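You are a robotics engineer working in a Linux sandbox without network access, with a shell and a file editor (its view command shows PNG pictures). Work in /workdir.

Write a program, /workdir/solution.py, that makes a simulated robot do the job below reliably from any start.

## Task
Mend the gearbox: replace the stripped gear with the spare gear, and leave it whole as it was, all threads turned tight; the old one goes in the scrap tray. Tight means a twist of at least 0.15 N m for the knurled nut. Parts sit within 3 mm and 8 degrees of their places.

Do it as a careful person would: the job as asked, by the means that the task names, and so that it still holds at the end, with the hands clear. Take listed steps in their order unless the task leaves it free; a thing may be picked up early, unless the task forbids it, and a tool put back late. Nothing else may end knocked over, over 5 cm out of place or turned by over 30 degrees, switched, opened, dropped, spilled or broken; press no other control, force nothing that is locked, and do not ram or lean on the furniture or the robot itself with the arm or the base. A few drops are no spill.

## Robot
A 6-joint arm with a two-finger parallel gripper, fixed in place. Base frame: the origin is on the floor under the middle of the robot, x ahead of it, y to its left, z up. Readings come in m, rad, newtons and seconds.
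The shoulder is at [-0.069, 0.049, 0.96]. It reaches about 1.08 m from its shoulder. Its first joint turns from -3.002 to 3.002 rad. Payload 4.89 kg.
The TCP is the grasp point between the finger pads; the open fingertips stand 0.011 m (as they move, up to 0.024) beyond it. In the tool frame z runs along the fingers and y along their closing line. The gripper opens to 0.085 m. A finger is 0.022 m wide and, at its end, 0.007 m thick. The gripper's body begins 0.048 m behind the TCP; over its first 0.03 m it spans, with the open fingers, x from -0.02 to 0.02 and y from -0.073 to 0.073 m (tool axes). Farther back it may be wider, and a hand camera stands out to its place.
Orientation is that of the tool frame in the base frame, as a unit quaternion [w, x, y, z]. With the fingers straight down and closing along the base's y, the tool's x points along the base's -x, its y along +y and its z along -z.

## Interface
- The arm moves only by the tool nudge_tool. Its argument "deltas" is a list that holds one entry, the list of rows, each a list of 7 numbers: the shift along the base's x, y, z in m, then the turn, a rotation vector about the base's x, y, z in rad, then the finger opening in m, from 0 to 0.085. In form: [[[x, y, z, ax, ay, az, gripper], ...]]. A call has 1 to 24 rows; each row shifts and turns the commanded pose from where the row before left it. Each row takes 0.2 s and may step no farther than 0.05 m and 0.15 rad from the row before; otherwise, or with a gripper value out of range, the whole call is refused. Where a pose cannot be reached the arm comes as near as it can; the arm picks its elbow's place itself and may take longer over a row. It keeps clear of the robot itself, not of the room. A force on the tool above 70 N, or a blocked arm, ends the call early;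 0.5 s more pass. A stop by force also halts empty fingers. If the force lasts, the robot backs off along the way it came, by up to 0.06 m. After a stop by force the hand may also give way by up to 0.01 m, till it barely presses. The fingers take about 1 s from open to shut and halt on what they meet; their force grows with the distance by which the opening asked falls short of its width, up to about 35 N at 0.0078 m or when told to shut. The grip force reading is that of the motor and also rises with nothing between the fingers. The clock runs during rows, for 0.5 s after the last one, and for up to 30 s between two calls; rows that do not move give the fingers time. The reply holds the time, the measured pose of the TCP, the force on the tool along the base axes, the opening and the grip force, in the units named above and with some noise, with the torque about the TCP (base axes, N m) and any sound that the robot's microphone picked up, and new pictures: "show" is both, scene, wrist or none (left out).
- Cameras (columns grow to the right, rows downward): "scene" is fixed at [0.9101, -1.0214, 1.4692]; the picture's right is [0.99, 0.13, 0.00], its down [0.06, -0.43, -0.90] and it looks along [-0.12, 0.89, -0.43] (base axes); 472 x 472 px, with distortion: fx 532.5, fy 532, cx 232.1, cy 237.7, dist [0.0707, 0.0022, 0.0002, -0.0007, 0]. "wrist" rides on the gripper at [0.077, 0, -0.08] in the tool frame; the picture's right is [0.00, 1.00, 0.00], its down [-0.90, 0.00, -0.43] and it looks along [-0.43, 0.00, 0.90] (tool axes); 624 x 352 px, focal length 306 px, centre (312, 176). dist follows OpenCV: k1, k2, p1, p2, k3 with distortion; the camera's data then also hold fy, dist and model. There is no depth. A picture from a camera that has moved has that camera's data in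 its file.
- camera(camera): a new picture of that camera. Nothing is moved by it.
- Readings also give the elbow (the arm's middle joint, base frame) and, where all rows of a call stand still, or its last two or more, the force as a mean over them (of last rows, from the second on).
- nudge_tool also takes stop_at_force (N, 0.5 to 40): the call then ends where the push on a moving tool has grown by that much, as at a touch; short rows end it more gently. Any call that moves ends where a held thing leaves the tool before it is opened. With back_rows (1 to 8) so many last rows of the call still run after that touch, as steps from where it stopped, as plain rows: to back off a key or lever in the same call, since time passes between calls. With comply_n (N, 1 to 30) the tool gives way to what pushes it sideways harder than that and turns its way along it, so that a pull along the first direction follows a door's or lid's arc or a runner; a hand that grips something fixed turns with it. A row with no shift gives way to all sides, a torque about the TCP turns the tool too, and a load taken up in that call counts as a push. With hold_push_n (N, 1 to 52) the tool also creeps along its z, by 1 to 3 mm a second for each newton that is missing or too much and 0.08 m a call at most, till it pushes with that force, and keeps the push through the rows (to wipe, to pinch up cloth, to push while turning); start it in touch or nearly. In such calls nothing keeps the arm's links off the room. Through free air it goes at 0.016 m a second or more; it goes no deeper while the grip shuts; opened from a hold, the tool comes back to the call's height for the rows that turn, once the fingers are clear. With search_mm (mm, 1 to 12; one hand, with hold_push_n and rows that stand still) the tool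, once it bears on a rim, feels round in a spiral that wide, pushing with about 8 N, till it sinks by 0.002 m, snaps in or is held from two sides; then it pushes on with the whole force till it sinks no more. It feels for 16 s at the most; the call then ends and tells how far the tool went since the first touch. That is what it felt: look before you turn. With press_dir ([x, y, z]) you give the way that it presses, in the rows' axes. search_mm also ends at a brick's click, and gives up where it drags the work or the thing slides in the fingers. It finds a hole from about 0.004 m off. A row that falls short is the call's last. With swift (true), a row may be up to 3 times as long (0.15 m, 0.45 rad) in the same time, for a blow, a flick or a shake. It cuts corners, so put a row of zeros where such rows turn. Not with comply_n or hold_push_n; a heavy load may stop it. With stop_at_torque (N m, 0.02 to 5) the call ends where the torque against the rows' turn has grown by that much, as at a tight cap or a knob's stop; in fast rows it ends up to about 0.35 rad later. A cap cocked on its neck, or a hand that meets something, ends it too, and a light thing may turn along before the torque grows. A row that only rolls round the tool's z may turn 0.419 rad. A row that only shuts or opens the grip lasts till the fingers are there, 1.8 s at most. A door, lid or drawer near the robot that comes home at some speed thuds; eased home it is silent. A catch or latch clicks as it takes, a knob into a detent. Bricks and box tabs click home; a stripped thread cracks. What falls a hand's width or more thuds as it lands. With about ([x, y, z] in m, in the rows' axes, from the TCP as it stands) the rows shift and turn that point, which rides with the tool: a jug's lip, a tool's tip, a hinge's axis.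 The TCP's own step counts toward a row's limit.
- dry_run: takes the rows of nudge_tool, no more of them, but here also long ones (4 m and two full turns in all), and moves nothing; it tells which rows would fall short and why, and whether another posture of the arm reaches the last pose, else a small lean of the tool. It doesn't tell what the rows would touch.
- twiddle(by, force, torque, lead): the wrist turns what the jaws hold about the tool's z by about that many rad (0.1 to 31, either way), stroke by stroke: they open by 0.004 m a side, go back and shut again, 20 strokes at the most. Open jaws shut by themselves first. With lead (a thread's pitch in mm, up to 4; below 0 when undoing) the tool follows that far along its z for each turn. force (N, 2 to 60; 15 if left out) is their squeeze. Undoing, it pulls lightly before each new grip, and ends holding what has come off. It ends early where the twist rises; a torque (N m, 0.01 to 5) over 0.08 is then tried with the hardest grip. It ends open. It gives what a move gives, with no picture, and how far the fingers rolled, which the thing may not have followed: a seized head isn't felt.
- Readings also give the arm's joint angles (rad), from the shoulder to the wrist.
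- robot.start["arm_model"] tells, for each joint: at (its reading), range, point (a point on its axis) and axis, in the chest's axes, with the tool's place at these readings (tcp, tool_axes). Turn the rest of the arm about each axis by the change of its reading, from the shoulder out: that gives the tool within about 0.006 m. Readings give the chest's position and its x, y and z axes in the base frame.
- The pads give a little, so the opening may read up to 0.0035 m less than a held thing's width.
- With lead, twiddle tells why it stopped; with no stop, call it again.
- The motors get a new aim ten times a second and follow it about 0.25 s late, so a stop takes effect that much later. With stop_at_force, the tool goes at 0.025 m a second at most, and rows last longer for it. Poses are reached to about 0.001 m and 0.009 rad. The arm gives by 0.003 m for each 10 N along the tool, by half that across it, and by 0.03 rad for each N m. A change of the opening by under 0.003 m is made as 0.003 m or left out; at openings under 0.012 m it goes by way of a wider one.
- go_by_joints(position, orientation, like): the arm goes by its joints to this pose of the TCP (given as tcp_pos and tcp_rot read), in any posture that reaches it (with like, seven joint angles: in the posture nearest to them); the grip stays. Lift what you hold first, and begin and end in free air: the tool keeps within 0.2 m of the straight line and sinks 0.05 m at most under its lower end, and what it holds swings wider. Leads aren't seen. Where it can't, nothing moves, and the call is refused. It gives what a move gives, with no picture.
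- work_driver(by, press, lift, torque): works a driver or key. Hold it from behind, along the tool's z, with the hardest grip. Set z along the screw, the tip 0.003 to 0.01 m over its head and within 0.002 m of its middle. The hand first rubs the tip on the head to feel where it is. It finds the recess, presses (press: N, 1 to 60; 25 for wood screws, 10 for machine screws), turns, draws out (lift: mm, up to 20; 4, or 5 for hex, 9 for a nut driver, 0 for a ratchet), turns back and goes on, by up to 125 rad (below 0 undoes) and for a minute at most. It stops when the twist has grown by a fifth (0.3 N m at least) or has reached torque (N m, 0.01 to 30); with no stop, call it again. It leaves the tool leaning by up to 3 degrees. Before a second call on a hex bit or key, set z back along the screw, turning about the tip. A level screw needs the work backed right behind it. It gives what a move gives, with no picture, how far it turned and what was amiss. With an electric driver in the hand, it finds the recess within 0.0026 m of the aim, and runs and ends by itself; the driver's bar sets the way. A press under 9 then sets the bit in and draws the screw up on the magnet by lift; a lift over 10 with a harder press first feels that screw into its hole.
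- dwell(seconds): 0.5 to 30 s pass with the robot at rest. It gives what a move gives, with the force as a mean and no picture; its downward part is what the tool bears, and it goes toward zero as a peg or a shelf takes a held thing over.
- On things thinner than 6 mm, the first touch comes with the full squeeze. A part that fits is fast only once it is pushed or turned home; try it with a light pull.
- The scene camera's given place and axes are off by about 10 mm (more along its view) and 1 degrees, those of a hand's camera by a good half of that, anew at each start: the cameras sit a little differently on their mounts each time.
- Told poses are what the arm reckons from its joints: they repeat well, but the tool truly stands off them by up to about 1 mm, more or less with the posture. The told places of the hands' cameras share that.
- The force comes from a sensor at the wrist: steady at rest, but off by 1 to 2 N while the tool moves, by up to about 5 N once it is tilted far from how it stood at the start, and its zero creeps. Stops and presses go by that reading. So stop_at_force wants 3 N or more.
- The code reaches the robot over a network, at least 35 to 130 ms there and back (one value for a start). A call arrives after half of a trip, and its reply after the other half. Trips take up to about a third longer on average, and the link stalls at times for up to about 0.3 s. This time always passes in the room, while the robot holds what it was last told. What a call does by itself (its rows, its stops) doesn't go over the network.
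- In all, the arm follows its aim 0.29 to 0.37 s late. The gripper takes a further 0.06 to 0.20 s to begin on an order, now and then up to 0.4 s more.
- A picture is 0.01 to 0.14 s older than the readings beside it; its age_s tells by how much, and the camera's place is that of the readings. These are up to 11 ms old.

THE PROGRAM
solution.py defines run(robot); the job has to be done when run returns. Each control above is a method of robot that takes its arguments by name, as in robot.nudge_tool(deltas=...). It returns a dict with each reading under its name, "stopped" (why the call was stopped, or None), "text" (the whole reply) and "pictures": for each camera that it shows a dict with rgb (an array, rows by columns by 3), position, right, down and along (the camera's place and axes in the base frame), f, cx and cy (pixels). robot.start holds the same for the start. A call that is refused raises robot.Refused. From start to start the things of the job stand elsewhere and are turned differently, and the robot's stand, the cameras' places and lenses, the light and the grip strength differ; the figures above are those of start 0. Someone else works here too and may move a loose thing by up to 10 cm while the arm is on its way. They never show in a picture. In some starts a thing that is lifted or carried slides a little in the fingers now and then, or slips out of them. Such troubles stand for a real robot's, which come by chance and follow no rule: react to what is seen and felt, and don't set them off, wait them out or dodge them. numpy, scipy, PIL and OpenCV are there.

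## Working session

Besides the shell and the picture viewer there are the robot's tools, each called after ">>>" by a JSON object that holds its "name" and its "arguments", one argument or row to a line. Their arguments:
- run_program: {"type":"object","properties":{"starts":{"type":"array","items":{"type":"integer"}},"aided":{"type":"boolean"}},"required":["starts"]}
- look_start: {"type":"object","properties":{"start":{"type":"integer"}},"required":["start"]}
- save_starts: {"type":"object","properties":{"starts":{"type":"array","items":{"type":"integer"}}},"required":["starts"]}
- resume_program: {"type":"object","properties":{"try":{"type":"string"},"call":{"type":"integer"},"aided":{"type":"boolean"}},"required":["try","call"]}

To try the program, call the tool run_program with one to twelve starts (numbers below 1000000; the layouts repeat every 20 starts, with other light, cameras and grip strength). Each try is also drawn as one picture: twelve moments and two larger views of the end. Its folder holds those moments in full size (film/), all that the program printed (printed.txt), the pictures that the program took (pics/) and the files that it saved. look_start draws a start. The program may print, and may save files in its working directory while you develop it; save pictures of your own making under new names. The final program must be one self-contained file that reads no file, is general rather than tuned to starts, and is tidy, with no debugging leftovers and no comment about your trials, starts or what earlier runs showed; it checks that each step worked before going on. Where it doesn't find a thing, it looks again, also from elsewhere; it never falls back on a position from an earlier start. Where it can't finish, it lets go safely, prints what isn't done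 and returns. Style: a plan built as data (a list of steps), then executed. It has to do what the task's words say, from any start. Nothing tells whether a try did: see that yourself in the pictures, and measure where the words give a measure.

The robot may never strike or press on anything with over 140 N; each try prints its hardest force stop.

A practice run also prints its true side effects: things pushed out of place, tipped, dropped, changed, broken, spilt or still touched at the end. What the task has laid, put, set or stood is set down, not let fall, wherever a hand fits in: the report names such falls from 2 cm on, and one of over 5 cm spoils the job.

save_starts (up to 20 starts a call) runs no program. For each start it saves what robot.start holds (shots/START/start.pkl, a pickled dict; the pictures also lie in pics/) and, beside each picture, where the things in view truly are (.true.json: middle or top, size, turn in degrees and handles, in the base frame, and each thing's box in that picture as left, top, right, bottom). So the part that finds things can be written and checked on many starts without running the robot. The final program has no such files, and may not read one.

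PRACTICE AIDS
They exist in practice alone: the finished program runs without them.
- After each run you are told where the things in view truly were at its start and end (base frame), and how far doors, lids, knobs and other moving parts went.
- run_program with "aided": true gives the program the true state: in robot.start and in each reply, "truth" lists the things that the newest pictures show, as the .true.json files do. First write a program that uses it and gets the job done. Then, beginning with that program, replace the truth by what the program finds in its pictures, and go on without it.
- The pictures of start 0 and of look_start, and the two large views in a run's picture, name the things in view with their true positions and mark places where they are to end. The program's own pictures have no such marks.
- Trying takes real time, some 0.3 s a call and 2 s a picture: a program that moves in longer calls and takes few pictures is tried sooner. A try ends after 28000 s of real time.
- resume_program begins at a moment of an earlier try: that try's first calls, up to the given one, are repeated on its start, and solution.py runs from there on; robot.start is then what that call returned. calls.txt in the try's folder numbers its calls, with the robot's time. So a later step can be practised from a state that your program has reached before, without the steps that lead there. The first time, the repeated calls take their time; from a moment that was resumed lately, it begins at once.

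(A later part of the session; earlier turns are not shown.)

```bash
cd /workdir; cat > lib_explore.py <<'EOF'
import numpy as np, pickle, math
from scipy.spatial.transform import Rotation as Rot
DOWN = np.diag([-1.0, 1.0, -1.0])
def down(psi, tilt=0.0):
    return Rot.from_euler('z', psi).as_matrix() @ Rot.from_euler('y', tilt).as_matrix() @ DOWN
def rot_of(r):
    w,x,y,z = r['tcp_rot']; return Rot.from_quat([x,y,z,w]).as_matrix()
class A:
    def __init__(s, robot):
        s.robot=robot; s.r=robot.start; s.g=min(0.085,s.r['width']); s.log=[]; s.truth=robot.start.get('truth')
    def note(s,r,tag=''):
        s.r=r if 'tcp_pos' in r else s.r
        if r.get('truth'): s.truth=r['truth']
        print(tag, r['text'].replace('\n',' | ').split('| elbow')[0], '| STOP', r['stopped'])
        return r
    def T(s,name):
        t=s.truth['things'] if isinstance(s.truth,dict) else s.truth
        return [o for o in t if o['name']==name]
    def go(s,p=None,R=None,g=None,step=0.045,tag='',still=0,**kw):
        p0=np.array(s.r['tcp_pos']);R0=rot_of(s.r)
        p=p0 if p is None else np.array(p,float); R=R0 if R is None else R
        if g is not None: s.g=g
        rv=Rot.from_matrix(R@R0.T).as_rotvec()
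        n=int(max(1,math.ceil(np.linalg.norm(p-p0)/step),math.ceil(np.linalg.norm(rv)/0.14)))
        rows=[[*map(float,(p-p0)/n),*map(float,rv/n),s.g]]*n+[[0,0,0,0,0,0,s.g]]*still
        while rows:
            r=s.note(s.robot.nudge_tool(deltas=[rows[:24]],**kw),tag); rows=rows[24:]
            if r['stopped']: break
        return r
    def rel(s,d=(0,0,0),rv=(0,0,0),g=None,n=1,still=0,tag='',**kw):
        if g is not None: s.g=g
        rows=[[*map(float,np.array(d)/n),*map(float,np.array(rv)/n),s.g]]*n+[[0,0,0,0,0,0,s.g]]*still
        return s.note(s.robot.nudge_tool(deltas=[rows],**kw),tag)
    def pic(s,tag,cam='wrist'):
        r=s.robot.camera(camera=cam)
        if r.get('truth'): s.truth=r['truth']
        s.log.append(dict(tag=tag,pic=r['pictures'][cam],truth=r.get('truth'),pos=s.r['tcp_pos'],rot=s.r['tcp_rot'],width=s.r['width']))
        pickle.dump(s.log,open('log.pkl','wb'))
        return r
EOF
cat lib_explore.py > solution.py; cat >> solution.py <<'EOF'
def run(robot):
    a=A(robot)
    print(a.truth)
    gb=a.T('gearbox')[0]; c=np.array(gb['centre']); psi=math.radians(gb['yaw'])
    sp=np.array(a.T('spare gear')[0]['centre']); tr=np.array(a.T('scrap')[0]['top'])
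    a.go([c[0],c[1],1.08],down(0.6))
    r=a.pic('over'); print(r.keys()); print(r['text'])
    a.go([c[0],c[1],1.0],down(psi)); a.pic('hi')
    a.go([c[0],c[1],0.9],down(psi)); a.pic('mid')
    a.go([c[0],c[1],0.86],down(psi)); a.pic('lo')
    a.go([c[0],c[1],0.86],down(psi+math.pi/2)); a.pic('lo90')
    n=np.array([-math.sin(psi),math.cos(psi),0])
    a.go(c-n*0.04+[0,0,0.07],down(psi+math.pi/2,-0.6)); a.pic('side')
    a.go([c[0],c[1],0.95],down(0.6))
    a.go([sp[0],sp[1],0.95],down(0.6)); a.pic('spare hi')
    a.go([sp[0],sp[1],0.82],down(0.6)); a.pic('spare lo')
    a.go([sp[0],sp[1],0.95],down(0.6))
    a.go([tr[0],tr[1],0.95],down(0.6)); a.pic('tray')
EOF
```

```text
(no output)
```

>>> {"name": "run_program", "arguments": {
  "starts": [0],
  "aided": true
}}

```text
start 0: the program ran to its end; ended at 24 s after 20 calls; force stops 0; side effects: none; picture: runs/003_start0/film.png
truly, at the start (base frame, m): gearbox middle [0.732, 0.442, 0.789], turned -66.0 degrees; metal gear middle [0.743, 0.417, 0.798], turned -66.0 degrees; spare gear middle [0.918, 0.318, 0.771], turned -64.0 degrees; gearbox bridge middle [0.732, 0.442, 0.815], turned -66.0 degrees; knurled nut middle [0.705, 0.502, 0.826], turned -66.0 degrees; knurled nut middle [0.759, 0.382, 0.826], turned -66.0 degrees; stripped gear middle [0.732, 0.442, 0.799], turned -66.0 degrees; scrap top [0.642, 0.642, 0.754], turned -24.0 degrees
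truly, at the end (base frame, m): gearbox middle [0.732, 0.442, 0.789], turned -66.0 degrees; black gear middle [0.721, 0.467, 0.798], turned -66.0 degrees; metal gear middle [0.743, 0.417, 0.798], turned -66.0 degrees; spare gear middle [0.918, 0.318, 0.771], turned -64.0 degrees; gearbox bridge middle [0.732, 0.442, 0.815], turned -66.0 degrees; knurled nut middle [0.705, 0.502, 0.826], turned -66.0 degrees; knurled nut middle [0.759, 0.382, 0.826], turned -66.0 degrees; stripped gear middle [0.732, 0.442, 0.799], turned -66.0 degrees; scrap top [0.642, 0.642, 0.754], turned -24.0 degrees; scrap tray middle [0.642, 0.642, 0.762], turned -24.0 degrees; red wire offcut middle [0.696, 0.727, 0.751]; yellow wire offcut middle [0.724, 0.707, 0.751]; solder reel middle [0.806, 0.629, 0.761], turned -45.0 degrees; pin header offcut middle [0.804, 0.577, 0.751], turned -65.0 degrees; board brush middle [0.574, 0.836, 0.755], turned -37.0 degrees; soldering iron cord middle [0.77, 0.798, 0.757]
truly, parts that move: brass wool slides from 0 (shut) to 12 (open) mm: -0 at the start, -0 to -0 on the way, -0 at the end
 ft_torque: [0.0, 0.0, 0.01] | width: 0.0853 | grip_force: 0.1 | joint angles: [0.414, 0.794, 0.0, 0.819, 1.606, 1.571, 1.566]  | STOP None
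 time_s: 8.4 | tcp_pos: [0.7321, 0.4415, 0.9004] | tcp_rot: [0.001, 0.545, 0.839, -0.001] | force: [0.1, -0.2, -0.2] | ft_torque: [0.05, 0.03, 0.01] | width: 0.0853 | grip_force: 0.1 | joint angles: [0.415, 0.834, 0.0, 1.002, 1.836, 1.573, 1.566]  | STOP None
 time_s: 9.4 | tcp_pos: [0.7316, 0.4425, 0.86] | tcp_rot: [0.0, 0.545, 0.839, -0.001] | force: [-0.7, 0.4, -0.5] | ft_torque: [-0.04, -0.1, 0.01] | width: 0.0853 | grip_force: 0.1 | joint angles: [0.415, 0.869, 0.0, 1.045, 1.915, 1.573, 1.567]  | STOP None
 time_s: 12.6 | tcp_pos: [0.7315, 0.4422, 0.8602] | tcp_rot: [-0.002, -0.207, 0.978, 0.001] | force: [-0.3, 0.2, -0.2] | ft_torque: [-0.02, -0.03, 0.01] | width: 0.0853 | grip_force: 0.0 | joint angles: [0.414, 0.869, 0.0, 1.045, 1.911, 1.567, -0.003]  | STOP None
 time_s: 14.4 | tcp_pos: [0.6961, 0.4253, 0.859] | tcp_rot: [0.289, -0.199, 0.934, 0.062] | force: [1.9, 1.0, -2.5] | ft_torque: [-0.04, 0.07, 0.03] | width: 0.0853 | grip_force: 0.0 | joint angles: [0.412, 0.682, 0.0, 1.714, 2.997, 1.567, -0.005]  | STOP None
 time_s: 16.3 | tcp_pos: [0.7315, 0.4422, 0.9498] | tcp_rot: [0.0, -0.296, 0.955, -0.002] | force: [-0.5, 0.2, -0.6] | ft_torque: [-0.02, -0.07, -0.01] | width: 0.0853 | grip_force: 0.0 | joint angles: [0.415, 0.805, 0.0, 0.927, 1.731, 1.576, -0.185]  | STOP None
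 time_s: 18.1 | tcp_pos: [0.8894, 0.3359, 0.9495] | tcp_rot: [0.002, -0.296, 0.955, 0.002] | force: [-0.3, 0.2, -0.4] | ft_torque: [-0.03, -0.02, 0.01] | width: 0.0853 | grip_force: 0.0 | joint angles: [0.234, 1.274, 0.0, 0.019, 1.299, 1.566, -0.367]  | STOP None
 time_s: 19.5 | tcp_pos: [0.9177, 0.3182, 0.8198] | tcp_rot: [0.002, -0.296, 0.955, -0.002] | force: [0.3, -0.6, -0.5] | ft_torque: [0.08, 0.03, 0.0] | width: 0.0853 | grip_force: 0.1 | joint angles: [0.209, 1.323, 0.0, 0.255, 1.581, 1.574, -0.391]  | STOP None
 time_s: 20.8 | tcp_pos: [0.9162, 0.3171, 0.8733] | tcp_rot: [0.003, -0.296, 0.955, -0.003] | force: [-0.5, 0.3, -0.5] | ft_torque: [-0.03, -0.07, -0.01] | width: 0.0853 | grip_force: 0.1 | joint angles: [0.209, 1.354, 0.0, 0.056, 1.415, 1.576, -0.393]  | STOP None
 time_s: 23.8 | tcp_pos: [0.6416, 0.6424, 0.9504] | tcp_rot: [0.001, -0.296, 0.955, 0.002] | force: [0.2, 0.5, 0.1] | ft_torque: [-0.07, 0.03, -0.01] | width: 0.0853 | grip_force: 0.0 | joint angles: [0.679, 1.026, 0.0, 0.515, 1.545, 1.569, 0.079]  | STOP None
```

```bash
cd /workdir; ls runs/003_start0 runs/003_start0/pics; head -c 3000 runs/003_start0/printed.txt; cat > show.py <<'EOF'
import sys,pickle,cv2,numpy as np
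L=pickle.load(open(sys.argv[1],'rb')); idx=[int(x) for x in sys.argv[2].split(',')] if sys.argv[2]!='all' else range(len(L)); s=float(sys.argv[3]); cols=int(sys.argv[4]) if len(sys.argv)>4 else 2
ims=[]
for i in idx:
    im=cv2.resize(L[i]['pic']['rgb'][:,:,::-1],(int(624*s),int(352*s)),interpolation=cv2.INTER_CUBIC); cv2.putText(im,f"{i} {L[i]['tag']}",(5,20),0,0.7,(0,255,255),2); ims.append(im)
while len(ims)%cols: ims.append(ims[0]*0)
cv2.imwrite('tmp/s.png',np.vstack([np.hstack(ims[k:k+cols]) for k in range(0,len(ims),cols)]))
EOF
python3 show.py runs/003_start0/log.pkl 0,1,2,3,4,5,6,7 1.4
```

```text
runs/003_start0:
calls.txt
film
film.png
log.pkl
pics
printed.txt
solution.py

runs/003_start0/pics:
000_scene.json
000_scene.png
000_wrist.json
000_wrist.png
002_wrist.json
002_wrist.png
005_wrist.json
005_wrist.png
007_wrist.json
007_wrist.png
009_wrist.json
009_wrist.png
012_wrist.json
012_wrist.png
014_wrist.json
014_wrist.png
018_wrist.json
018_wrist.png
020_wrist.json
020_wrist.png
024_wrist.json
024_wrist.png
[{'name': 'gearbox', 'centre': [0.732, 0.442, 0.789], 'size': [0.17, 0.096, 0.078], 'yaw': -66.0, 'tilt': 0, 'foot_top_z': [0.75, 0.828]}, {'name': 'metal gear', 'centre': [0.743, 0.417, 0.798], 'size': [0.039, 0.039, 0.021], 'yaw': -66.0, 'tilt': 0, 'foot_top_z': [0.788, 0.809]}, {'name': 'spare gear', 'centre': [0.918, 0.318, 0.771], 'size': [0.039, 0.039, 0.022], 'yaw': -64.0, 'tilt': 0, 'foot_top_z': [0.76, 0.782]}, {'name': 'gearbox bridge', 'centre': [0.732, 0.442, 0.815], 'size': [0.152, 0.026, 0.008], 'yaw': -66.0, 'tilt': 0, 'foot_top_z': [0.811, 0.819]}, {'name': 'knurled nut', 'centre': [0.705, 0.502, 0.826], 'size': [0.024, 0.024, 0.015], 'yaw': -66.0, 'tilt': 0, 'foot_top_z': [0.819, 0.834]}, {'name': 'knurled nut', 'centre': [0.759, 0.382, 0.826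], 'size': [0.024, 0.024, 0.015], 'yaw': -66.0, 'tilt': 0, 'foot_top_z': [0.819, 0.834]}, {'name': 'stripped gear', 'centre': [0.732, 0.442, 0.799], 'size': [0.039, 0.039, 0.022], 'yaw': -66.0, 'tilt': 0, 'foot_top_z': [0.788, 0.81]}, {'name': 'scrap', 'top': [0.642, 0.642, 0.754], 'size': [0.094, 0.094], 'yaw': -24.0}]
 time_s: 3.5 | tcp_pos: [0.731, 0.4414, 1.08] | tcp_rot: [-0.001, -0.296, 0.955, 0.002] | force: [-0.7, 0.4, -0.3] | ft_torque: [-0.08, -0.09, 0.01] | width: 0.0853 | grip_force: 0.0 | joint angles: [0.414, 0.803, 0.0, 0.597, 1.398, 1.567, -0.19]  | STOP None
dict_keys(['stopped', 'text', 'taken', 'truth', 'pictures'])
taken
 time_s: 7.0 | tcp_pos: [0.7326, 0.4416, 0.9993] | tcp_rot: [-0.001, 0.545, 0.839, -0.002] | force: [-0.1, 0.0, 0.1] | ft_torque: [0.0, 0.0, 0.01] | width: 0.0853 | grip_force: 0.1 | joint angles: [0.414, 0.794, 0.0, 0.819, 1.606, 1.571, 1.566]  | STOP None
 time_s: 8.4 | tcp_pos: [0.7321, 0.4415, 0.9004] | tcp_rot: [0.001, 0.545, 0.839, -0.001] | force: [0.1, -0.2, -0.2] | ft_torque: [0.05, 0.03, 0.01] | width: 0.0853 | grip_force: 0.1 | joint angles: [0.415, 0.834, 0.0, 1.002, 1.836, 1.573, 1.566]  | STOP None
 time_s: 9.4 | tcp_pos: [0.7316, 0.4425, 0.86] | tcp_rot: [0.0, 0.545, 0.839, -0.001] | force: [-0.7, 0.4, -0.5] | ft_torque: [-0.04, -0.1, 0.01] | width: 0.0853 | grip_force: 0.1 | joint angles: [0.415, 0.869, 0.0, 1.045, 1.915, 1.573, 1.567]  | STOP None
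 time_s: 12.6 | tcp_pos: [0.7315, 0.4422, 0.8602] | tcp_rot: [-0.002, -0.207, 0.978, 0.001] | force: [-0.3, 0.2, -0.2] | ft_torque: [-0.02, -0.03, 0.01] | width: 0.0853 | grip_force: 0.0 | joint angles: [0.414, 0.869, 0.0, 1.045, 1.911, 1.567, -0.003]  | STOP None
 time_s: 14.4 | tcp_pos: [0.6961, 0.4253, 0.859] | tcp_rot: [0.289, -0.199, 0.934, 0.062] | force: [1.9, 1.0, -2.5] | ft_torque: [-0.04, 0.07, 0.03] | width: 0.0853 | grip_force: 0.0 | joint angles: [0.412, 0.682, 0.0, 1.714, 2.997, 1.567, -0.005]  | STOP None
 time_s: 16.3 | tcp_pos: [0.7315, 0.4422, 0.9498] | tcp_rot: [0.0, -0.296, 0.955, -0.002] | force: [-0.5, 0.2, -0.6] | ft_torque: [-0.02, -0.07, -0.01] | width: 0.0853 | grip_force: 0.0 | joint angles: [0.415, 0.805, 0.0, 0.927, 1.731, 1.576, -0.185]  | STOP None
 time_s: 18.1 | t
```

View /workdir/tmp/s.png

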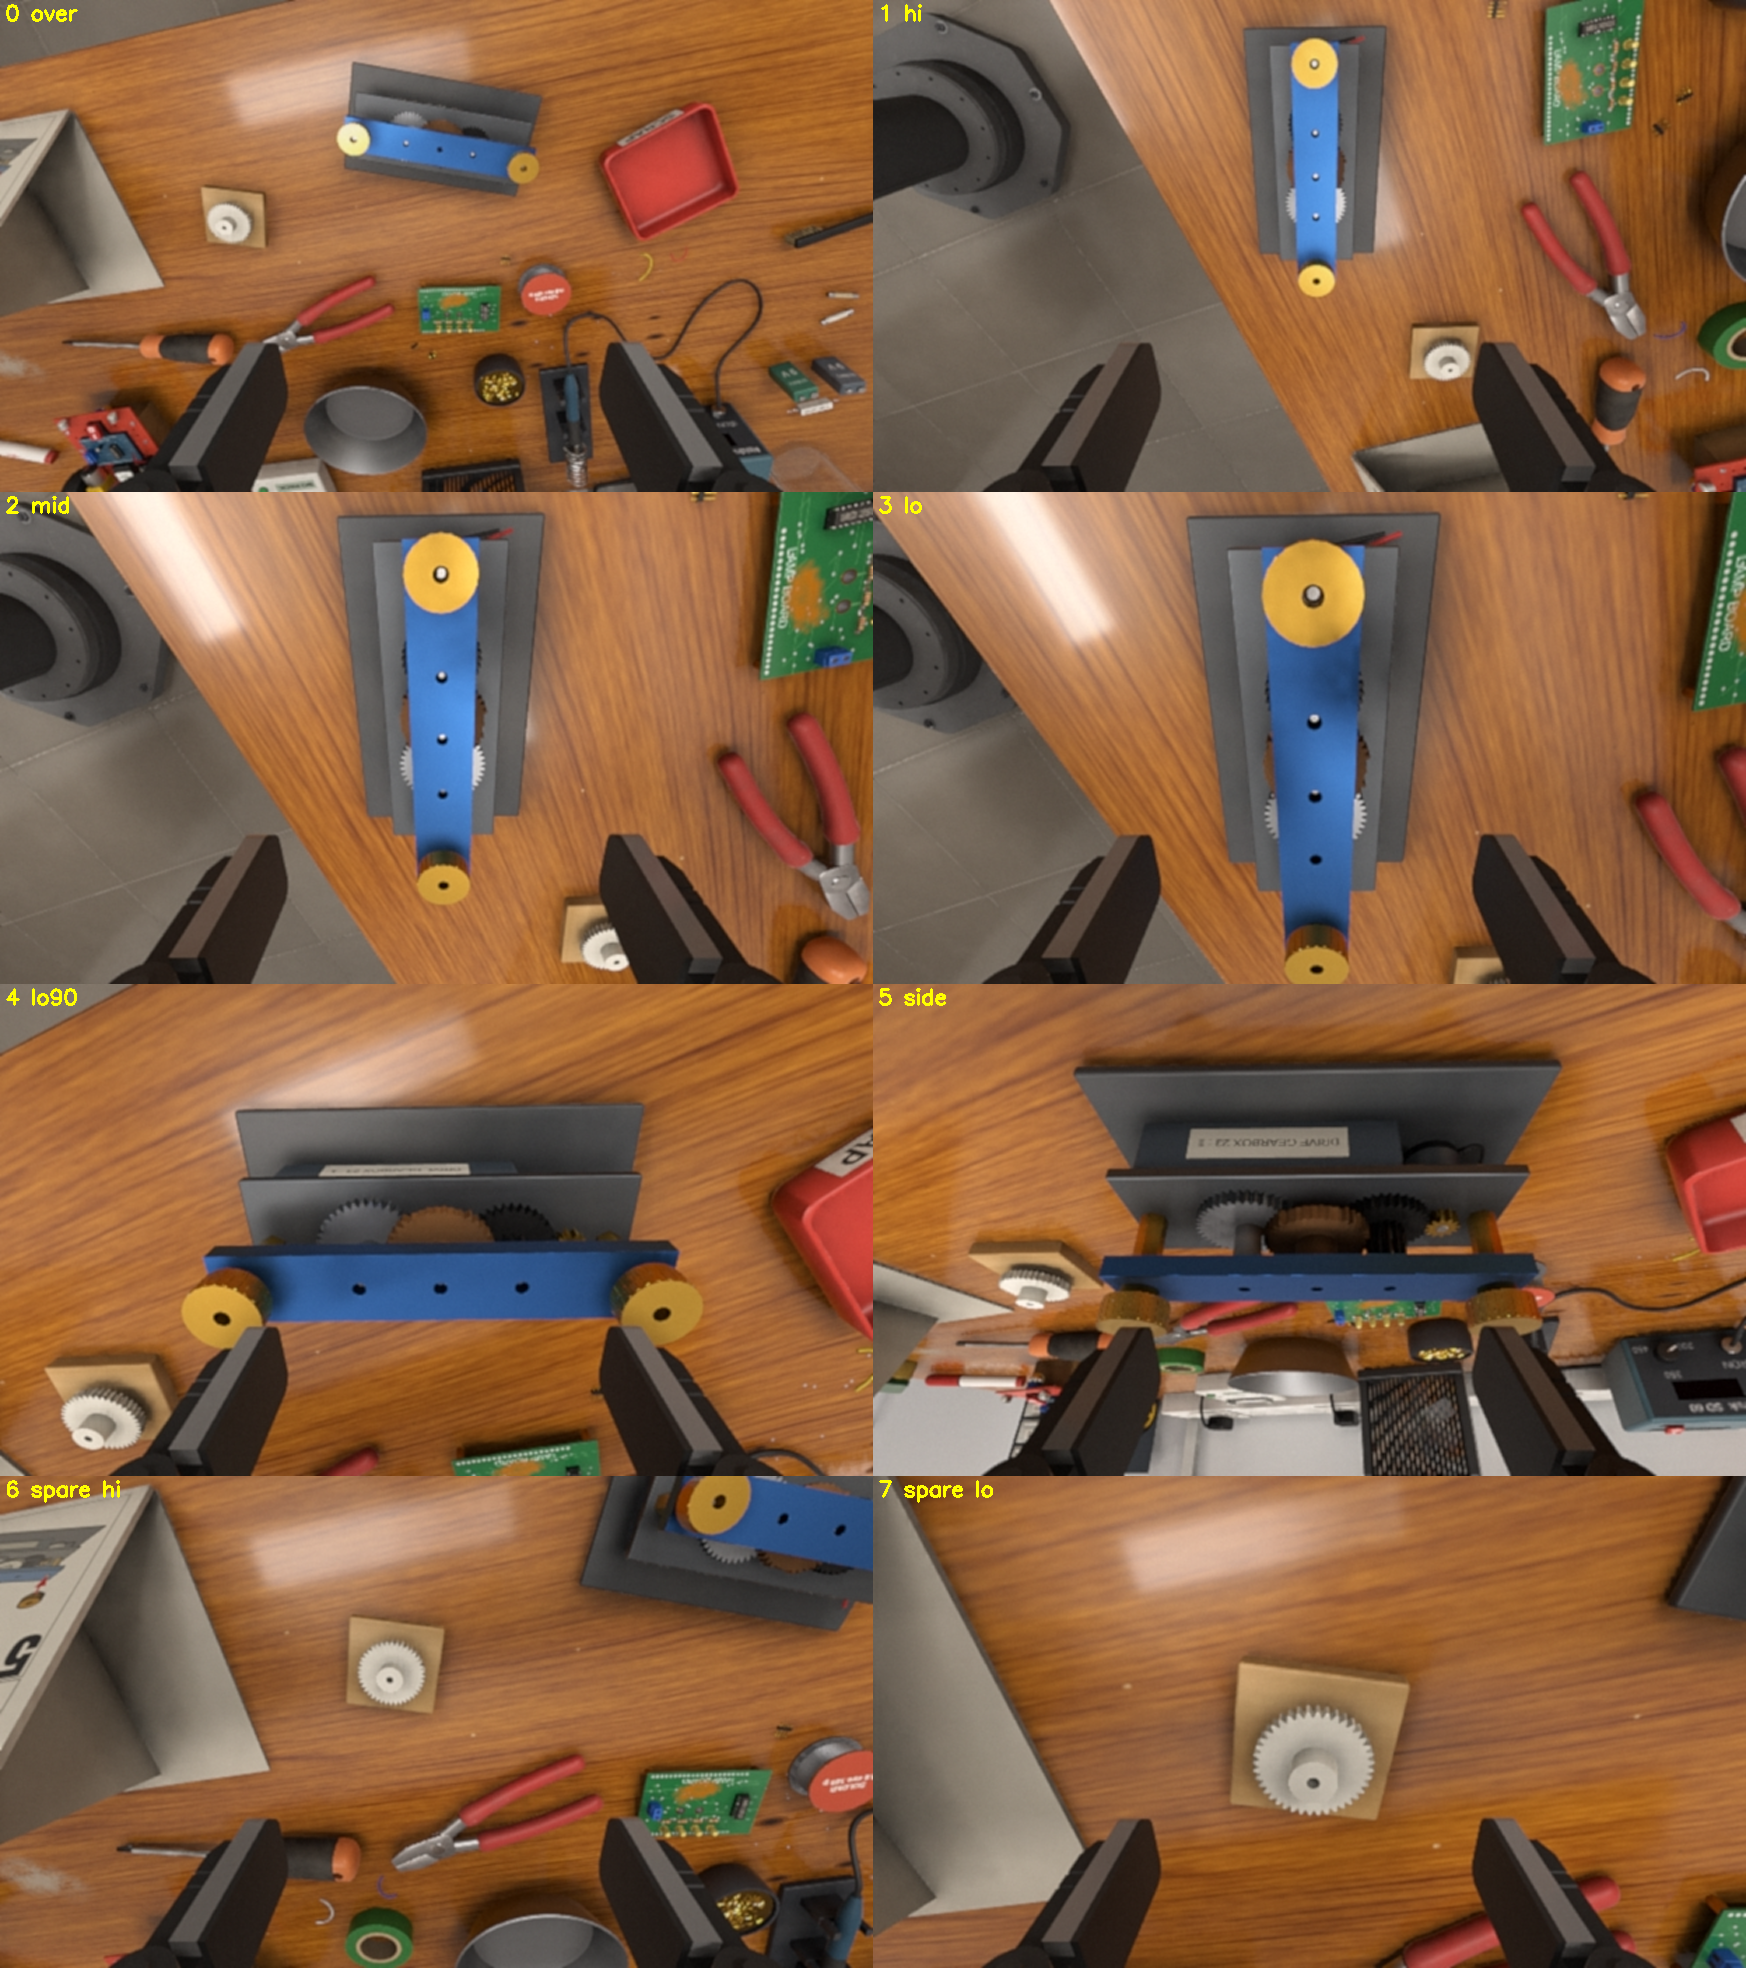

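```bash
cd /workdir; cat lib_explore.py > solution.py; cat >> solution.py <<'EOF'
def run(robot):
    a=A(robot)
    gb=a.T('gearbox')[0]; c=np.array(gb['centre']); psi=math.radians(gb['yaw'])
    u=np.array([math.cos(psi),math.sin(psi),0]); n=np.array([-u[1],u[0],0])
    nuts=[np.array(o['centre']) for o in a.T('knurled nut')]
    R=down(psi+math.pi/2)
    a.go([c[0],c[1],1.0],R,g=0.04)
    p=nuts[0]
    a.go([p[0],p[1],0.88],R,g=0.04); a.pic('above nut')
    a.go([p[0],p[1],0.8445],R,g=0.04,stop_at_force=6); a.pic('at nut')
    for i in range(3):
        r=robot.twiddle(by=-31,force=20,torque=0.6,lead=-1.0); print(r['text']); print(r.keys()); a.note(r)
        a.pic('tw'); print(a.T('knurled nut'))
        if r['stopped'] or r['grip_force']>5: break
EOF
```

```text
(no output)
```

>>> {"name": "run_program", "arguments": {
  "starts": [0],
  "aided": true
}}

```text
start 0: the program ran to its end; ended at 200 s after 11 calls; force stops 0; side effects: gb nut0 is still touched; picture: runs/004_start0/film.png
truly, at the start (base frame, m): gearbox middle [0.732, 0.442, 0.789], turned -66.0 degrees; metal gear middle [0.743, 0.417, 0.798], turned -66.0 degrees; spare gear middle [0.918, 0.318, 0.771], turned -64.0 degrees; gearbox bridge middle [0.732, 0.442, 0.815], turned -66.0 degrees; knurled nut middle [0.705, 0.502, 0.826], turned -66.0 degrees; knurled nut middle [0.759, 0.382, 0.826], turned -66.0 degrees; stripped gear middle [0.732, 0.442, 0.799], turned -66.0 degrees; scrap top [0.642, 0.642, 0.754], turned -24.0 degrees
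truly, at the end (base frame, m): gearbox middle [0.732, 0.442, 0.789], turned -66.0 degrees; black gear middle [0.721, 0.467, 0.798], turned -66.0 degrees; metal gear middle [0.743, 0.417, 0.798], turned -66.0 degrees; spare gear middle [0.918, 0.318, 0.771], turned -64.0 degrees; gearbox bridge middle [0.732, 0.442, 0.815], turned -66.0 degrees; knurled nut middle [0.705, 0.502, 0.836], turned 92.0 degrees; knurled nut middle [0.759, 0.382, 0.826], turned -66.0 degrees; stripped gear middle [0.732, 0.442, 0.799], turned -66.0 degrees; scrap top [0.642, 0.642, 0.754], turned -24.0 degrees; scrap tray middle [0.642, 0.642, 0.762], turned -24.0 degrees; solder reel middle [0.806, 0.629, 0.761], turned -45.0 degrees; lamp circuit board middle [0.88, 0.569, 0.761], turned -54.0 degrees; yellow wire offcut middle [0.724, 0.707, 0.751]; pliers middle [0.984, 0.442, 0.758], turned -28.0 degrees; brass wool middle [0.933, 0.665, 0.772], slid to -0.0 (shut 0.0, open 0.012); brass tip cleaner middle [0.933, 0.665, 0.765], turned -45.0 degrees
truly, parts that move: brass wool slides from 0 (shut) to 12 (open) mm: -0 at the start, -0 to -0 on the way, -0 at the end
e_s: 139.6
tcp_pos: [0.7052, 0.5021, 0.8494]
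tcp_rot: [0.004, 1.0, 0.028, 0.002]
force: [-0.6, 0.1, -0.8]
mean force: [-0.45, 0.21, -0.63]
ft_torque: [-0.03, -0.1, 0.0]
width: 0.0356
grip_force: 0.0
joint angles: [0.499, 0.915, 0.0, 0.99, 1.902, 1.581, -2.697]
elbow: [0.352, 0.167, 1.22]
chest position: [-0.0, -0.0002, 0.9601]
chest axes: [[1.0, 0.0, 0.0], [0.0, 1.0, 0.0], [0.0, 0.0, 1.0]]
fingers rolled: -12.566
strokes: 5
dict_keys(['stopped', 'text', 'time_s', 'tcp_pos', 'tcp_rot', 'force', 'mean force', 'ft_torque', 'width', 'grip_force', 'joint angles', 'elbow', 'chest position', 'chest axes', 'fingers rolled', 'strokes', 'truth', 'pictures'])
 time_s: 139.6 | tcp_pos: [0.7052, 0.5021, 0.8494] | tcp_rot: [0.004, 1.0, 0.028, 0.002] | force: [-0.6, 0.1, -0.8] | mean force: [-0.45, 0.21, -0.63] | ft_torque: [-0.03, -0.1, 0.0] | width: 0.0356 | grip_force: 0.0 | joint angles: [0.499, 0.915, 0.0, 0.99, 1.902, 1.581, -2.697]  | STOP None
[{'name': 'knurled nut', 'centre': [0.705, 0.502, 0.83], 'size': [0.024, 0.024, 0.015], 'yaw': 93.0, 'tilt': 0, 'foot_top_z': [0.822, 0.837]}, {'name': 'knurled nut', 'centre': [0.759, 0.382, 0.826], 'size': [0.024, 0.024, 0.015], 'yaw': -66.0, 'tilt': 0, 'foot_top_z': [0.819, 0.834]}]
time_s: 200.3
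tcp_pos: [0.7047, 0.5018, 0.8562]
tcp_rot: [-0.001, 1.0, 0.023, 0.004]
force: [-0.4, 0.4, -1.1]
ft_torque: [-0.04, -0.06, -0.01]
width: 0.0235
grip_force: 35.0
joint angles: [0.497, 0.901, 0.0, 1.0, 1.908, 1.574, -2.69]
elbow: [0.349, 0.165, 1.2242]
chest position: [-0.0, -0.0002, 0.9601]
chest axes: [[1.0, 0.0, 0.0], [0.0, 1.0, 0.0], [0.0, 0.0, 1.0]]
fingers rolled: -12.566
strokes: 5
stopped: it has come off its thread and is still held
dict_keys(['stopped', 'text', 'time_s', 'tcp_pos', 'tcp_rot', 'force', 'ft_torque', 'width', 'grip_force', 'joint angles', 'elbow', 'chest position', 'chest axes', 'fingers rolled', 'strokes', 'truth', 'pictures'])
 time_s: 200.3 | tcp_pos: [0.7047, 0.5018, 0.8562] | tcp_rot: [-0.001, 1.0, 0.023, 0.004] | force: [-0.4, 0.4, -1.1] | ft_torque: [-0.04, -0.06, -0.01] | width: 0.0235 | grip_force: 35.0 | joint angles: [0.497, 0.901, 0.0, 1.0, 1.908, 1.574, -2.69]  | STOP it has come off its thread and is still held
[{'name': 'knurled nut', 'centre': [0.705, 0.502, 0.836], 'size': [0.024, 0.024, 0.015], 'yaw': 92.0, 'tilt': 1, 'foot_top_z': [0.828, 0.844]}, {'name': 'knurled nut', 'centre': [0.759, 0.382, 0.826], 'size': [0.024, 0.024, 0.015], 'yaw': -66.0, 'tilt': 0, 'foot_top_z': [0.819, 0.834]}]
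```

```bash
cd /workdir; cut -c1-420 runs/004_start0/printed.txt | head -32; cat runs/004_start0/calls.txt | cut -c1-200; python3 show.py runs/004_start0/log.pkl 0,1,2,4 1.2
```

```text
 time_s: 3.5 | tcp_pos: [0.7312, 0.4414, 0.9999] | tcp_rot: [-0.001, -0.207, 0.978, 0.0] | force: [-0.6, 0.5, -0.3] | ft_torque: [-0.09, -0.09, 0.01] | width: 0.0408 | grip_force: 0.0 | joint angles: [0.414, 0.787, 0.0, 0.831, 1.614, 1.571, -0.002]  | STOP None
 time_s: 5.1 | tcp_pos: [0.7046, 0.5021, 0.8801] | tcp_rot: [0.0, -0.207, 0.978, -0.002] | force: [-0.4, 0.3, -0.9] | ft_torque: [-0.04, -0.06, 0.02] | width: 0.0408 | grip_force: 0.1 | joint angles: [0.497, 0.885, 0.0, 0.963, 1.848, 1.574, 0.082]  | STOP None
 time_s: 7.3 | tcp_pos: [0.7051, 0.5018, 0.8448] | tcp_rot: [0.001, -0.207, 0.978, -0.001] | force: [-0.4, 0.8, 0.6] | ft_torque: [-0.11, -0.06, 0.01] | width: 0.0408 | grip_force: 0.1 | joint angles: [0.497, 0.916, 0.0, 1.0, 1.916, 1.573, 0.08]  | STOP None
time_s: 76.5
tcp_pos: [0.7052, 0.502, 0.8477]
tcp_rot: [0.0, 0.999, 0.033, -0.003]
force: [-0.5, 0.2, -0.5]
mean force: [-0.49, -0.07, -0.48]
ft_torque: [-0.03, -0.06, 0.0]
width: 0.0356
grip_force: 0.1
joint angles: [0.496, 0.916, 0.0, 0.988, 1.899, 1.567, -2.712]
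elbow: [0.3528, 0.1671, 1.2189]
chest position: [-0.0, -0.0002, 0.9601]
chest axes: [[1.0, 0.0, 0.0], [0.0, 1.0, 0.0], [0.0, 0.0, 1.0]]
fingers rolled: -15.359
strokes: 6
dict_keys(['stopped', 'text', 'time_s', 'tcp_pos', 'tcp_rot', 'force', 'mean force', 'ft_torque', 'width', 'grip_force', 'joint angles', 'elbow', 'chest position', 'chest axes', 'fingers rolled', 'strokes', 'truth', 'pictures'])
 time_s: 76.5 | tcp_pos: [0.7052, 0.502, 0.8477] | tcp_rot: [0.0, 0.999, 0.033, -0.003] | force: [-0.5, 0.2, -0.5] | mean force: [-0.49, -0.07, -0.48] | ft_torque: [-0.03, -0.06, 0.0] | width: 0.0356 | grip_force: 0.1 | joint angles: [0.496, 0.916, 0.0, 0.988, 1.899, 1.567, -2.712]  | STOP None
[{'name': 'knurled nut', 'centre': [0.705, 0.502, 0.828], 'size': [0.024, 0.024, 0.015], 'yaw': 94.0, 'tilt': 0, 'foot_top_z': [0.821, 0.836]}, {'name': 'knurled nut', 'centre': [0.759, 0.382, 0.826], 'size': [0.024, 0.024, 0.015], 'yaw': -66.0, 'tilt': 0, 'foot_top_z': [0.819, 0.834]}]
time_s: 139.6
tcp_pos: [0.7052, 0.5021, 0.8494]
tcp_rot: [0.004, 1.0, 0.028, 0.002]
force: [-0.6, 0.1, -0.8]
mean force: [-0.45, 0.21, -0.63]
ft_torque: [-0.03, -0.1, 0.0]
width: 0.0356
grip_force: 0.0
joint angles: [0.499, 0.915, 0.0, 0.99, 1.902, 1.581, -2.697]
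elbow: [0.352, 0.167, 1.22]
chest position: [-0.0, -0.0002, 0.9601]
chest axes: [[1.0, 0.0, 0.0], [0.0, 1.0, 0.0], [0.0, 0.0, 1.0]]
1 3.5 s nudge_tool
2 5.1 s nudge_tool
3 5.2 s camera
4 7.3 s nudge_tool
5 7.4 s camera
6 76.5 s twiddle
7 76.6 s camera
8 139.6 s twiddle
9 139.7 s camera
10 200.3 s twiddle
11 200.4 s camera
```

View /workdir/tmp/s.png

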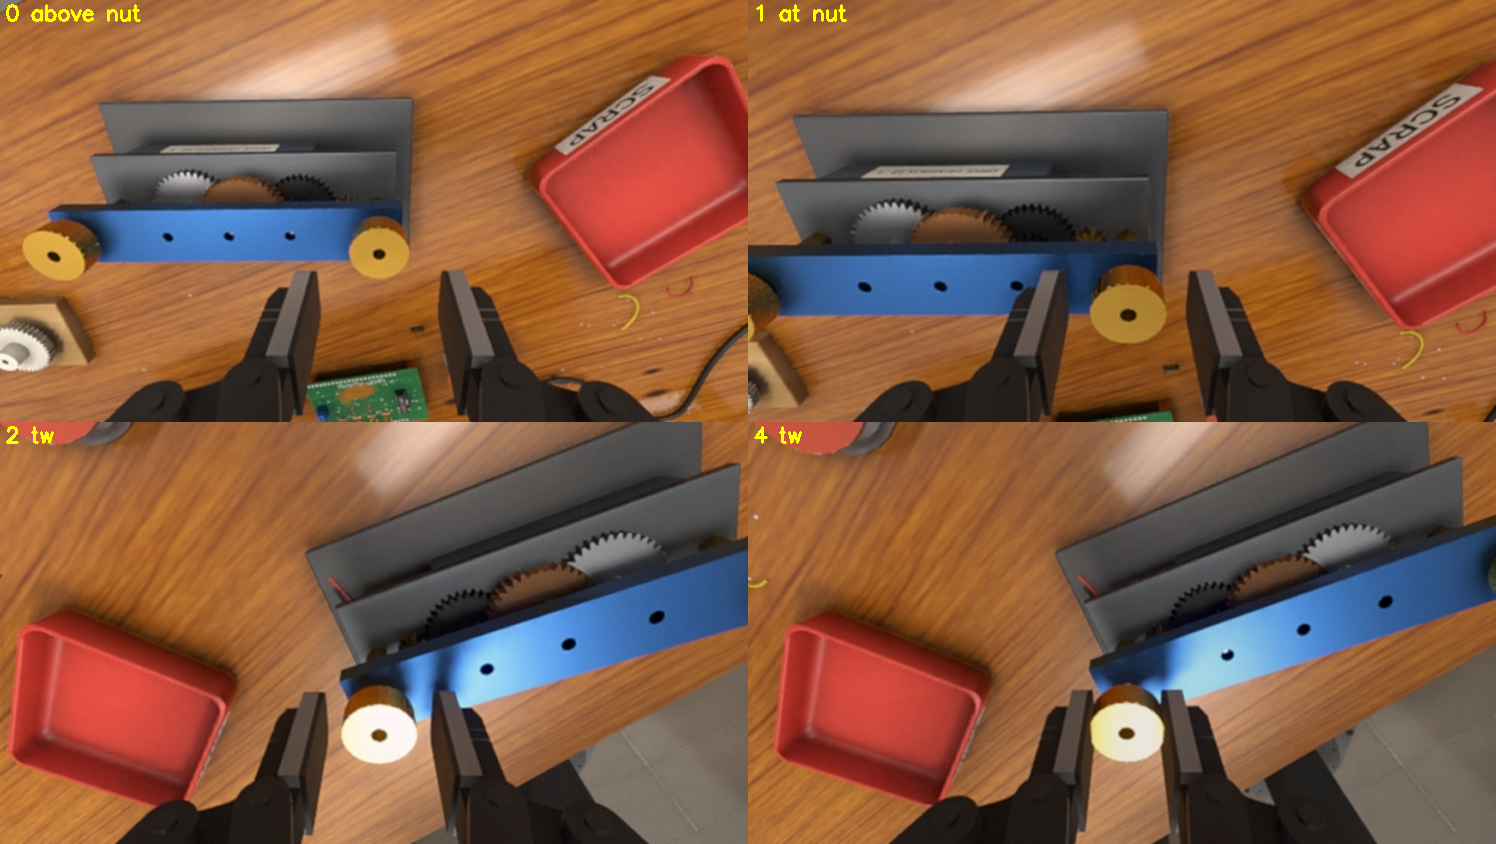

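```bash
cd /workdir; cat lib_explore.py > solution.py; cat >> solution.py <<'EOF'
def run(robot):
    a=A(robot); print(robot.start.keys())
    a.r=robot.dwell(seconds=0.5) if False else a.r
EOF
python3 - <<'EOF'
import re
s=open('/workdir/lib_explore.py').read()
s=s.replace("s.g=min(0.085,s.r['width'])","s.g=min(0.085,s.r.get('width',0.085))")
s=s.replace("""r['text'].replace('\\n',' | ').split('| elbow')[0], '| STOP', r['stopped'])""","""' '.join(f"{k}={r[k]}" for k in ('time_s','tcp_pos','force','mean force','ft_torque','width','grip_force') if k in r), [l for l in r['text'].split('\\n') if l.split(':')[0] not in ('time_s','tcp_pos','tcp_rot','force','mean force','ft_torque','width','grip_force','joint angles','elbow','chest position','chest axes')])""")
open('/workdir/lib_explore.py','w').write(s)
EOF
cat lib_explore.py > solution.py; cat >> solution.py <<'EOF'
def run(robot):
    a=A(robot); a.g=0
    c=np.array([0.732,0.442,0.789]); psi=math.radians(-66)
    u=np.array([math.cos(psi),math.sin(psi),0]); n=np.array([-u[1],u[0],0])
    R=down(psi+math.pi/2)
    a.rel((0,0,0.03),n=3,tag='lift'); a.pic('lifted')
    a.go(R=down(1.8)); a.go(R=R); a.pic('turned')
    q=c-u*0.065-n*0.075
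    a.go([q[0],q[1],0.88],R); a.go([q[0],q[1],0.79],R)
    a.go([q[0],q[1],0.76],R,stop_at_force=4,tag='down'); a.pic('set')
    a.rel(g=0.04); a.go([q[0],q[1],0.88],R); a.pic('left')
    p=c+u*0.066
    a.go([p[0],p[1],0.88],R,g=0.04)
    a.go([p[0],p[1],0.8445],R,g=0.04,stop_at_force=6)
    for i in range(5):
        r=robot.twiddle(by=-31,force=20,torque=0.6,lead=-0.8); a.note(r,'tw')
        print(a.T('knurled nut'))
        if r['stopped'] or r['grip_force']>5: break
    a.g=0
    a.rel((0,0,0.03),n=3,tag='lift'); a.pic('lifted')
    a.go(R=down(1.8)); a.go(R=R); a.pic('turned')
    q=c+u*0.065+n*0.085
    a.go([q[0],q[1],0.88],R); a.go([q[0],q[1],0.79],R)
    a.go([q[0],q[1],0.76],R,stop_at_force=4,tag='down'); a.pic('set')
    a.rel(g=0.04); a.go([q[0],q[1],0.88],R); a.pic('left')
    a.go([c[0],c[1],0.87],R); a.pic('bridge90')
    R=down(psi)
    a.go([c[0],c[1],0.87],R); a.pic('bridge')
    a.go([c[0],c[1],0.834],R,stop_at_force=6); a.pic('bridge')
    a.rel(g=0,still=2,tag='grip');a.pic('grip')
    a.rel((0,0,0.03),n=6,stop_at_force=15,tag='lift'); a.pic('bridge up')
    print(a.truth)
EOF
```

```text
(no output)
```

>>> {"name": "resume_program", "arguments": {
  "try": "runs/004_start0",
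  "call": 10,
  "aided": true
}}

```text
start 0: the program ran to its end; ended at 436 s after 39 calls; force stops 0; side effects: gb cover is still touched; picture: runs/005_start0/film.png
truly, at the start (base frame, m): gearbox middle [0.732, 0.442, 0.789], turned -66.0 degrees; metal gear middle [0.743, 0.417, 0.798], turned -66.0 degrees; spare gear middle [0.918, 0.318, 0.771], turned -64.0 degrees; gearbox bridge middle [0.732, 0.442, 0.815], turned -66.0 degrees; knurled nut middle [0.705, 0.502, 0.826], turned -66.0 degrees; knurled nut middle [0.759, 0.382, 0.826], turned -66.0 degrees; stripped gear middle [0.732, 0.442, 0.799], turned -66.0 degrees; scrap top [0.642, 0.642, 0.754], turned -24.0 degrees
truly, at the end (base frame, m): gearbox middle [0.732, 0.442, 0.789], turned -66.0 degrees; black gear middle [0.721, 0.466, 0.798], turned -66.0 degrees; metal gear middle [0.743, 0.417, 0.798], turned -66.0 degrees; spare gear middle [0.918, 0.318, 0.771], turned -64.0 degrees; gearbox bridge middle [0.731, 0.442, 0.844], turned -66.0 degrees; knurled nut middle [0.638, 0.471, 0.757], turned -67.0 degrees; knurled nut middle [0.837, 0.418, 0.757], turned -66.0 degrees; stripped gear middle [0.732, 0.442, 0.799], turned -66.0 degrees; scrap top [0.642, 0.642, 0.754], turned -24.0 degrees; pin header offcut middle [0.804, 0.577, 0.751], turned -65.0 degrees; lamp circuit board middle [0.88, 0.569, 0.761], turned -54.0 degrees; solder reel middle [0.806, 0.629, 0.761], turned -45.0 degrees; scrap tray middle [0.642, 0.642, 0.762], turned -24.0 degrees; spares block middle [0.918, 0.318, 0.761], turned -64.0 degrees; pliers middle [0.984, 0.442, 0.758], turned -28.0 degrees; brass wool middle [0.933, 0.665, 0.772], slid to -0.0 (shut 0.0, open 0.012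)
truly, parts that move: brass wool slides from 0 (shut) to 12 (open) mm: -0 at the start, -0 to -0 on the way, -0 at the end
 the tool's z of: [1.396, -4.538]"]
lift time_s=436.4 tcp_pos=[0.7314, 0.4419, 0.8633] force=[-0.1, 0.0, -1.7] ft_torque=[0.0, -0.02, 0.0] width=0.0259 grip_force=34.7 ["joints allow a turn about the tool's z of: [1.396, -4.538]"]
[{'name': 'gearbox', 'centre': [0.732, 0.442, 0.789], 'size': [0.17, 0.096, 0.078], 'yaw': -66.0, 'tilt': 0, 'foot_top_z': [0.75, 0.828]}, {'name': 'metal gear', 'centre': [0.743, 0.417, 0.798], 'size': [0.039, 0.039, 0.021], 'yaw': -66.0, 'tilt': 0, 'foot_top_z': [0.788, 0.809]}, {'name': 'spare gear', 'centre': [0.918, 0.318, 0.771], 'size': [0.039, 0.039, 0.022], 'yaw': -64.0, 'tilt': 0, 'foot_top_z': [0.76, 0.782]}, {'name': 'gearbox bridge', 'centre': [0.731, 0.442, 0.844], 'size': [0.152, 0.026, 0.008], 'yaw': -66.0, 'tilt': 0, 'foot_top_z': [0.84, 0.848]}, {'name': 'knurled nut', 'centre': [0.638, 0.471, 0.757], 'size': [0.024, 0.024, 0.015], 'yaw': -67.0, 'tilt': 0, 'foot_top_z': [0.75, 0.765]}, {'name': 'knurled nut', 'centre': [0.837, 0.418, 0.757], 'size': [0.024, 0.024, 0.015], 'yaw': -66.0, 'tilt': 0, 'foot_top_z': [0.75, 0.765]}, {'name': 'stripped gear', 'centre': [0.732, 0.442, 0.799], 'size': [0.039, 0.039, 0.022], 'yaw': -66.0, 'tilt': 0, 'foot_top_z': [0.788, 0.81]}, {'name': 'scrap', 'top': [0.642, 0.642, 0.754], 'size': [0.094, 0.094], 'yaw': -24.0}, {'name': 'pin header offcut', 'centre': [0.804, 0.577, 0.751], 'size': [0.01, 0.011, 0.002], 'yaw': -65.0, 'tilt': 0, 'foot_top_z': [0.75, 0.753]}, {'name': 'lamp circuit board', 'centre': [0.88, 0.569, 0.761], 'size': [0.09, 0.06, 0.022], 'yaw': -54.0, 'tilt': 0, 'foot_top_z': [0.75, 0.772]}, {'name': 'solder reel', 'centre': [0.806, 0.629, 0.761], 'size':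 [0.052, 0.052, 0.022], 'yaw': -45.0, 'tilt': 0, 'foot_top_z': [0.75, 0.772]}, {'name': 'scrap tray', 'centre': [0.642, 0.642, 0.762], 'size': [0.1, 0.1, 0.024], 'yaw': -24.0, 'tilt': 0, 'foot_top_z': [0.75, 0.774]}, {'name': 'spares block', 'centre': [0.918, 0.318, 0.761], 'size': [0.06, 0.06, 0.022], 'yaw': -64.0, 'tilt': 0, 'foot_top_z': [0.75, 0.772]}, {'name': 'pliers', 'centre': [0.984, 0.442, 0.758], 'size': [0.173, 0.04, 0.016], 'yaw': -28.0, 'tilt': 1, 'foot_top_z': [0.748, 0.767], 'handles': [[0.952, 0.468, 0.757]]}, {'name': 'brass wool', 'centre': [0.933, 0.665, 0.772], 'moves': 'slides', 'axis': [0.0, 0.0, -1.0], 'now': -0.0, 'shut_open': [0.0, 0.012]}, {'name': 'brass tip cleaner', 'centre': [0.933, 0.665, 0.765], 'size': [0.062, 0.062, 0.03], 'yaw': -45.0, 'tilt': 0, 'foot_top_z': [0.75, 0.78]}]
```

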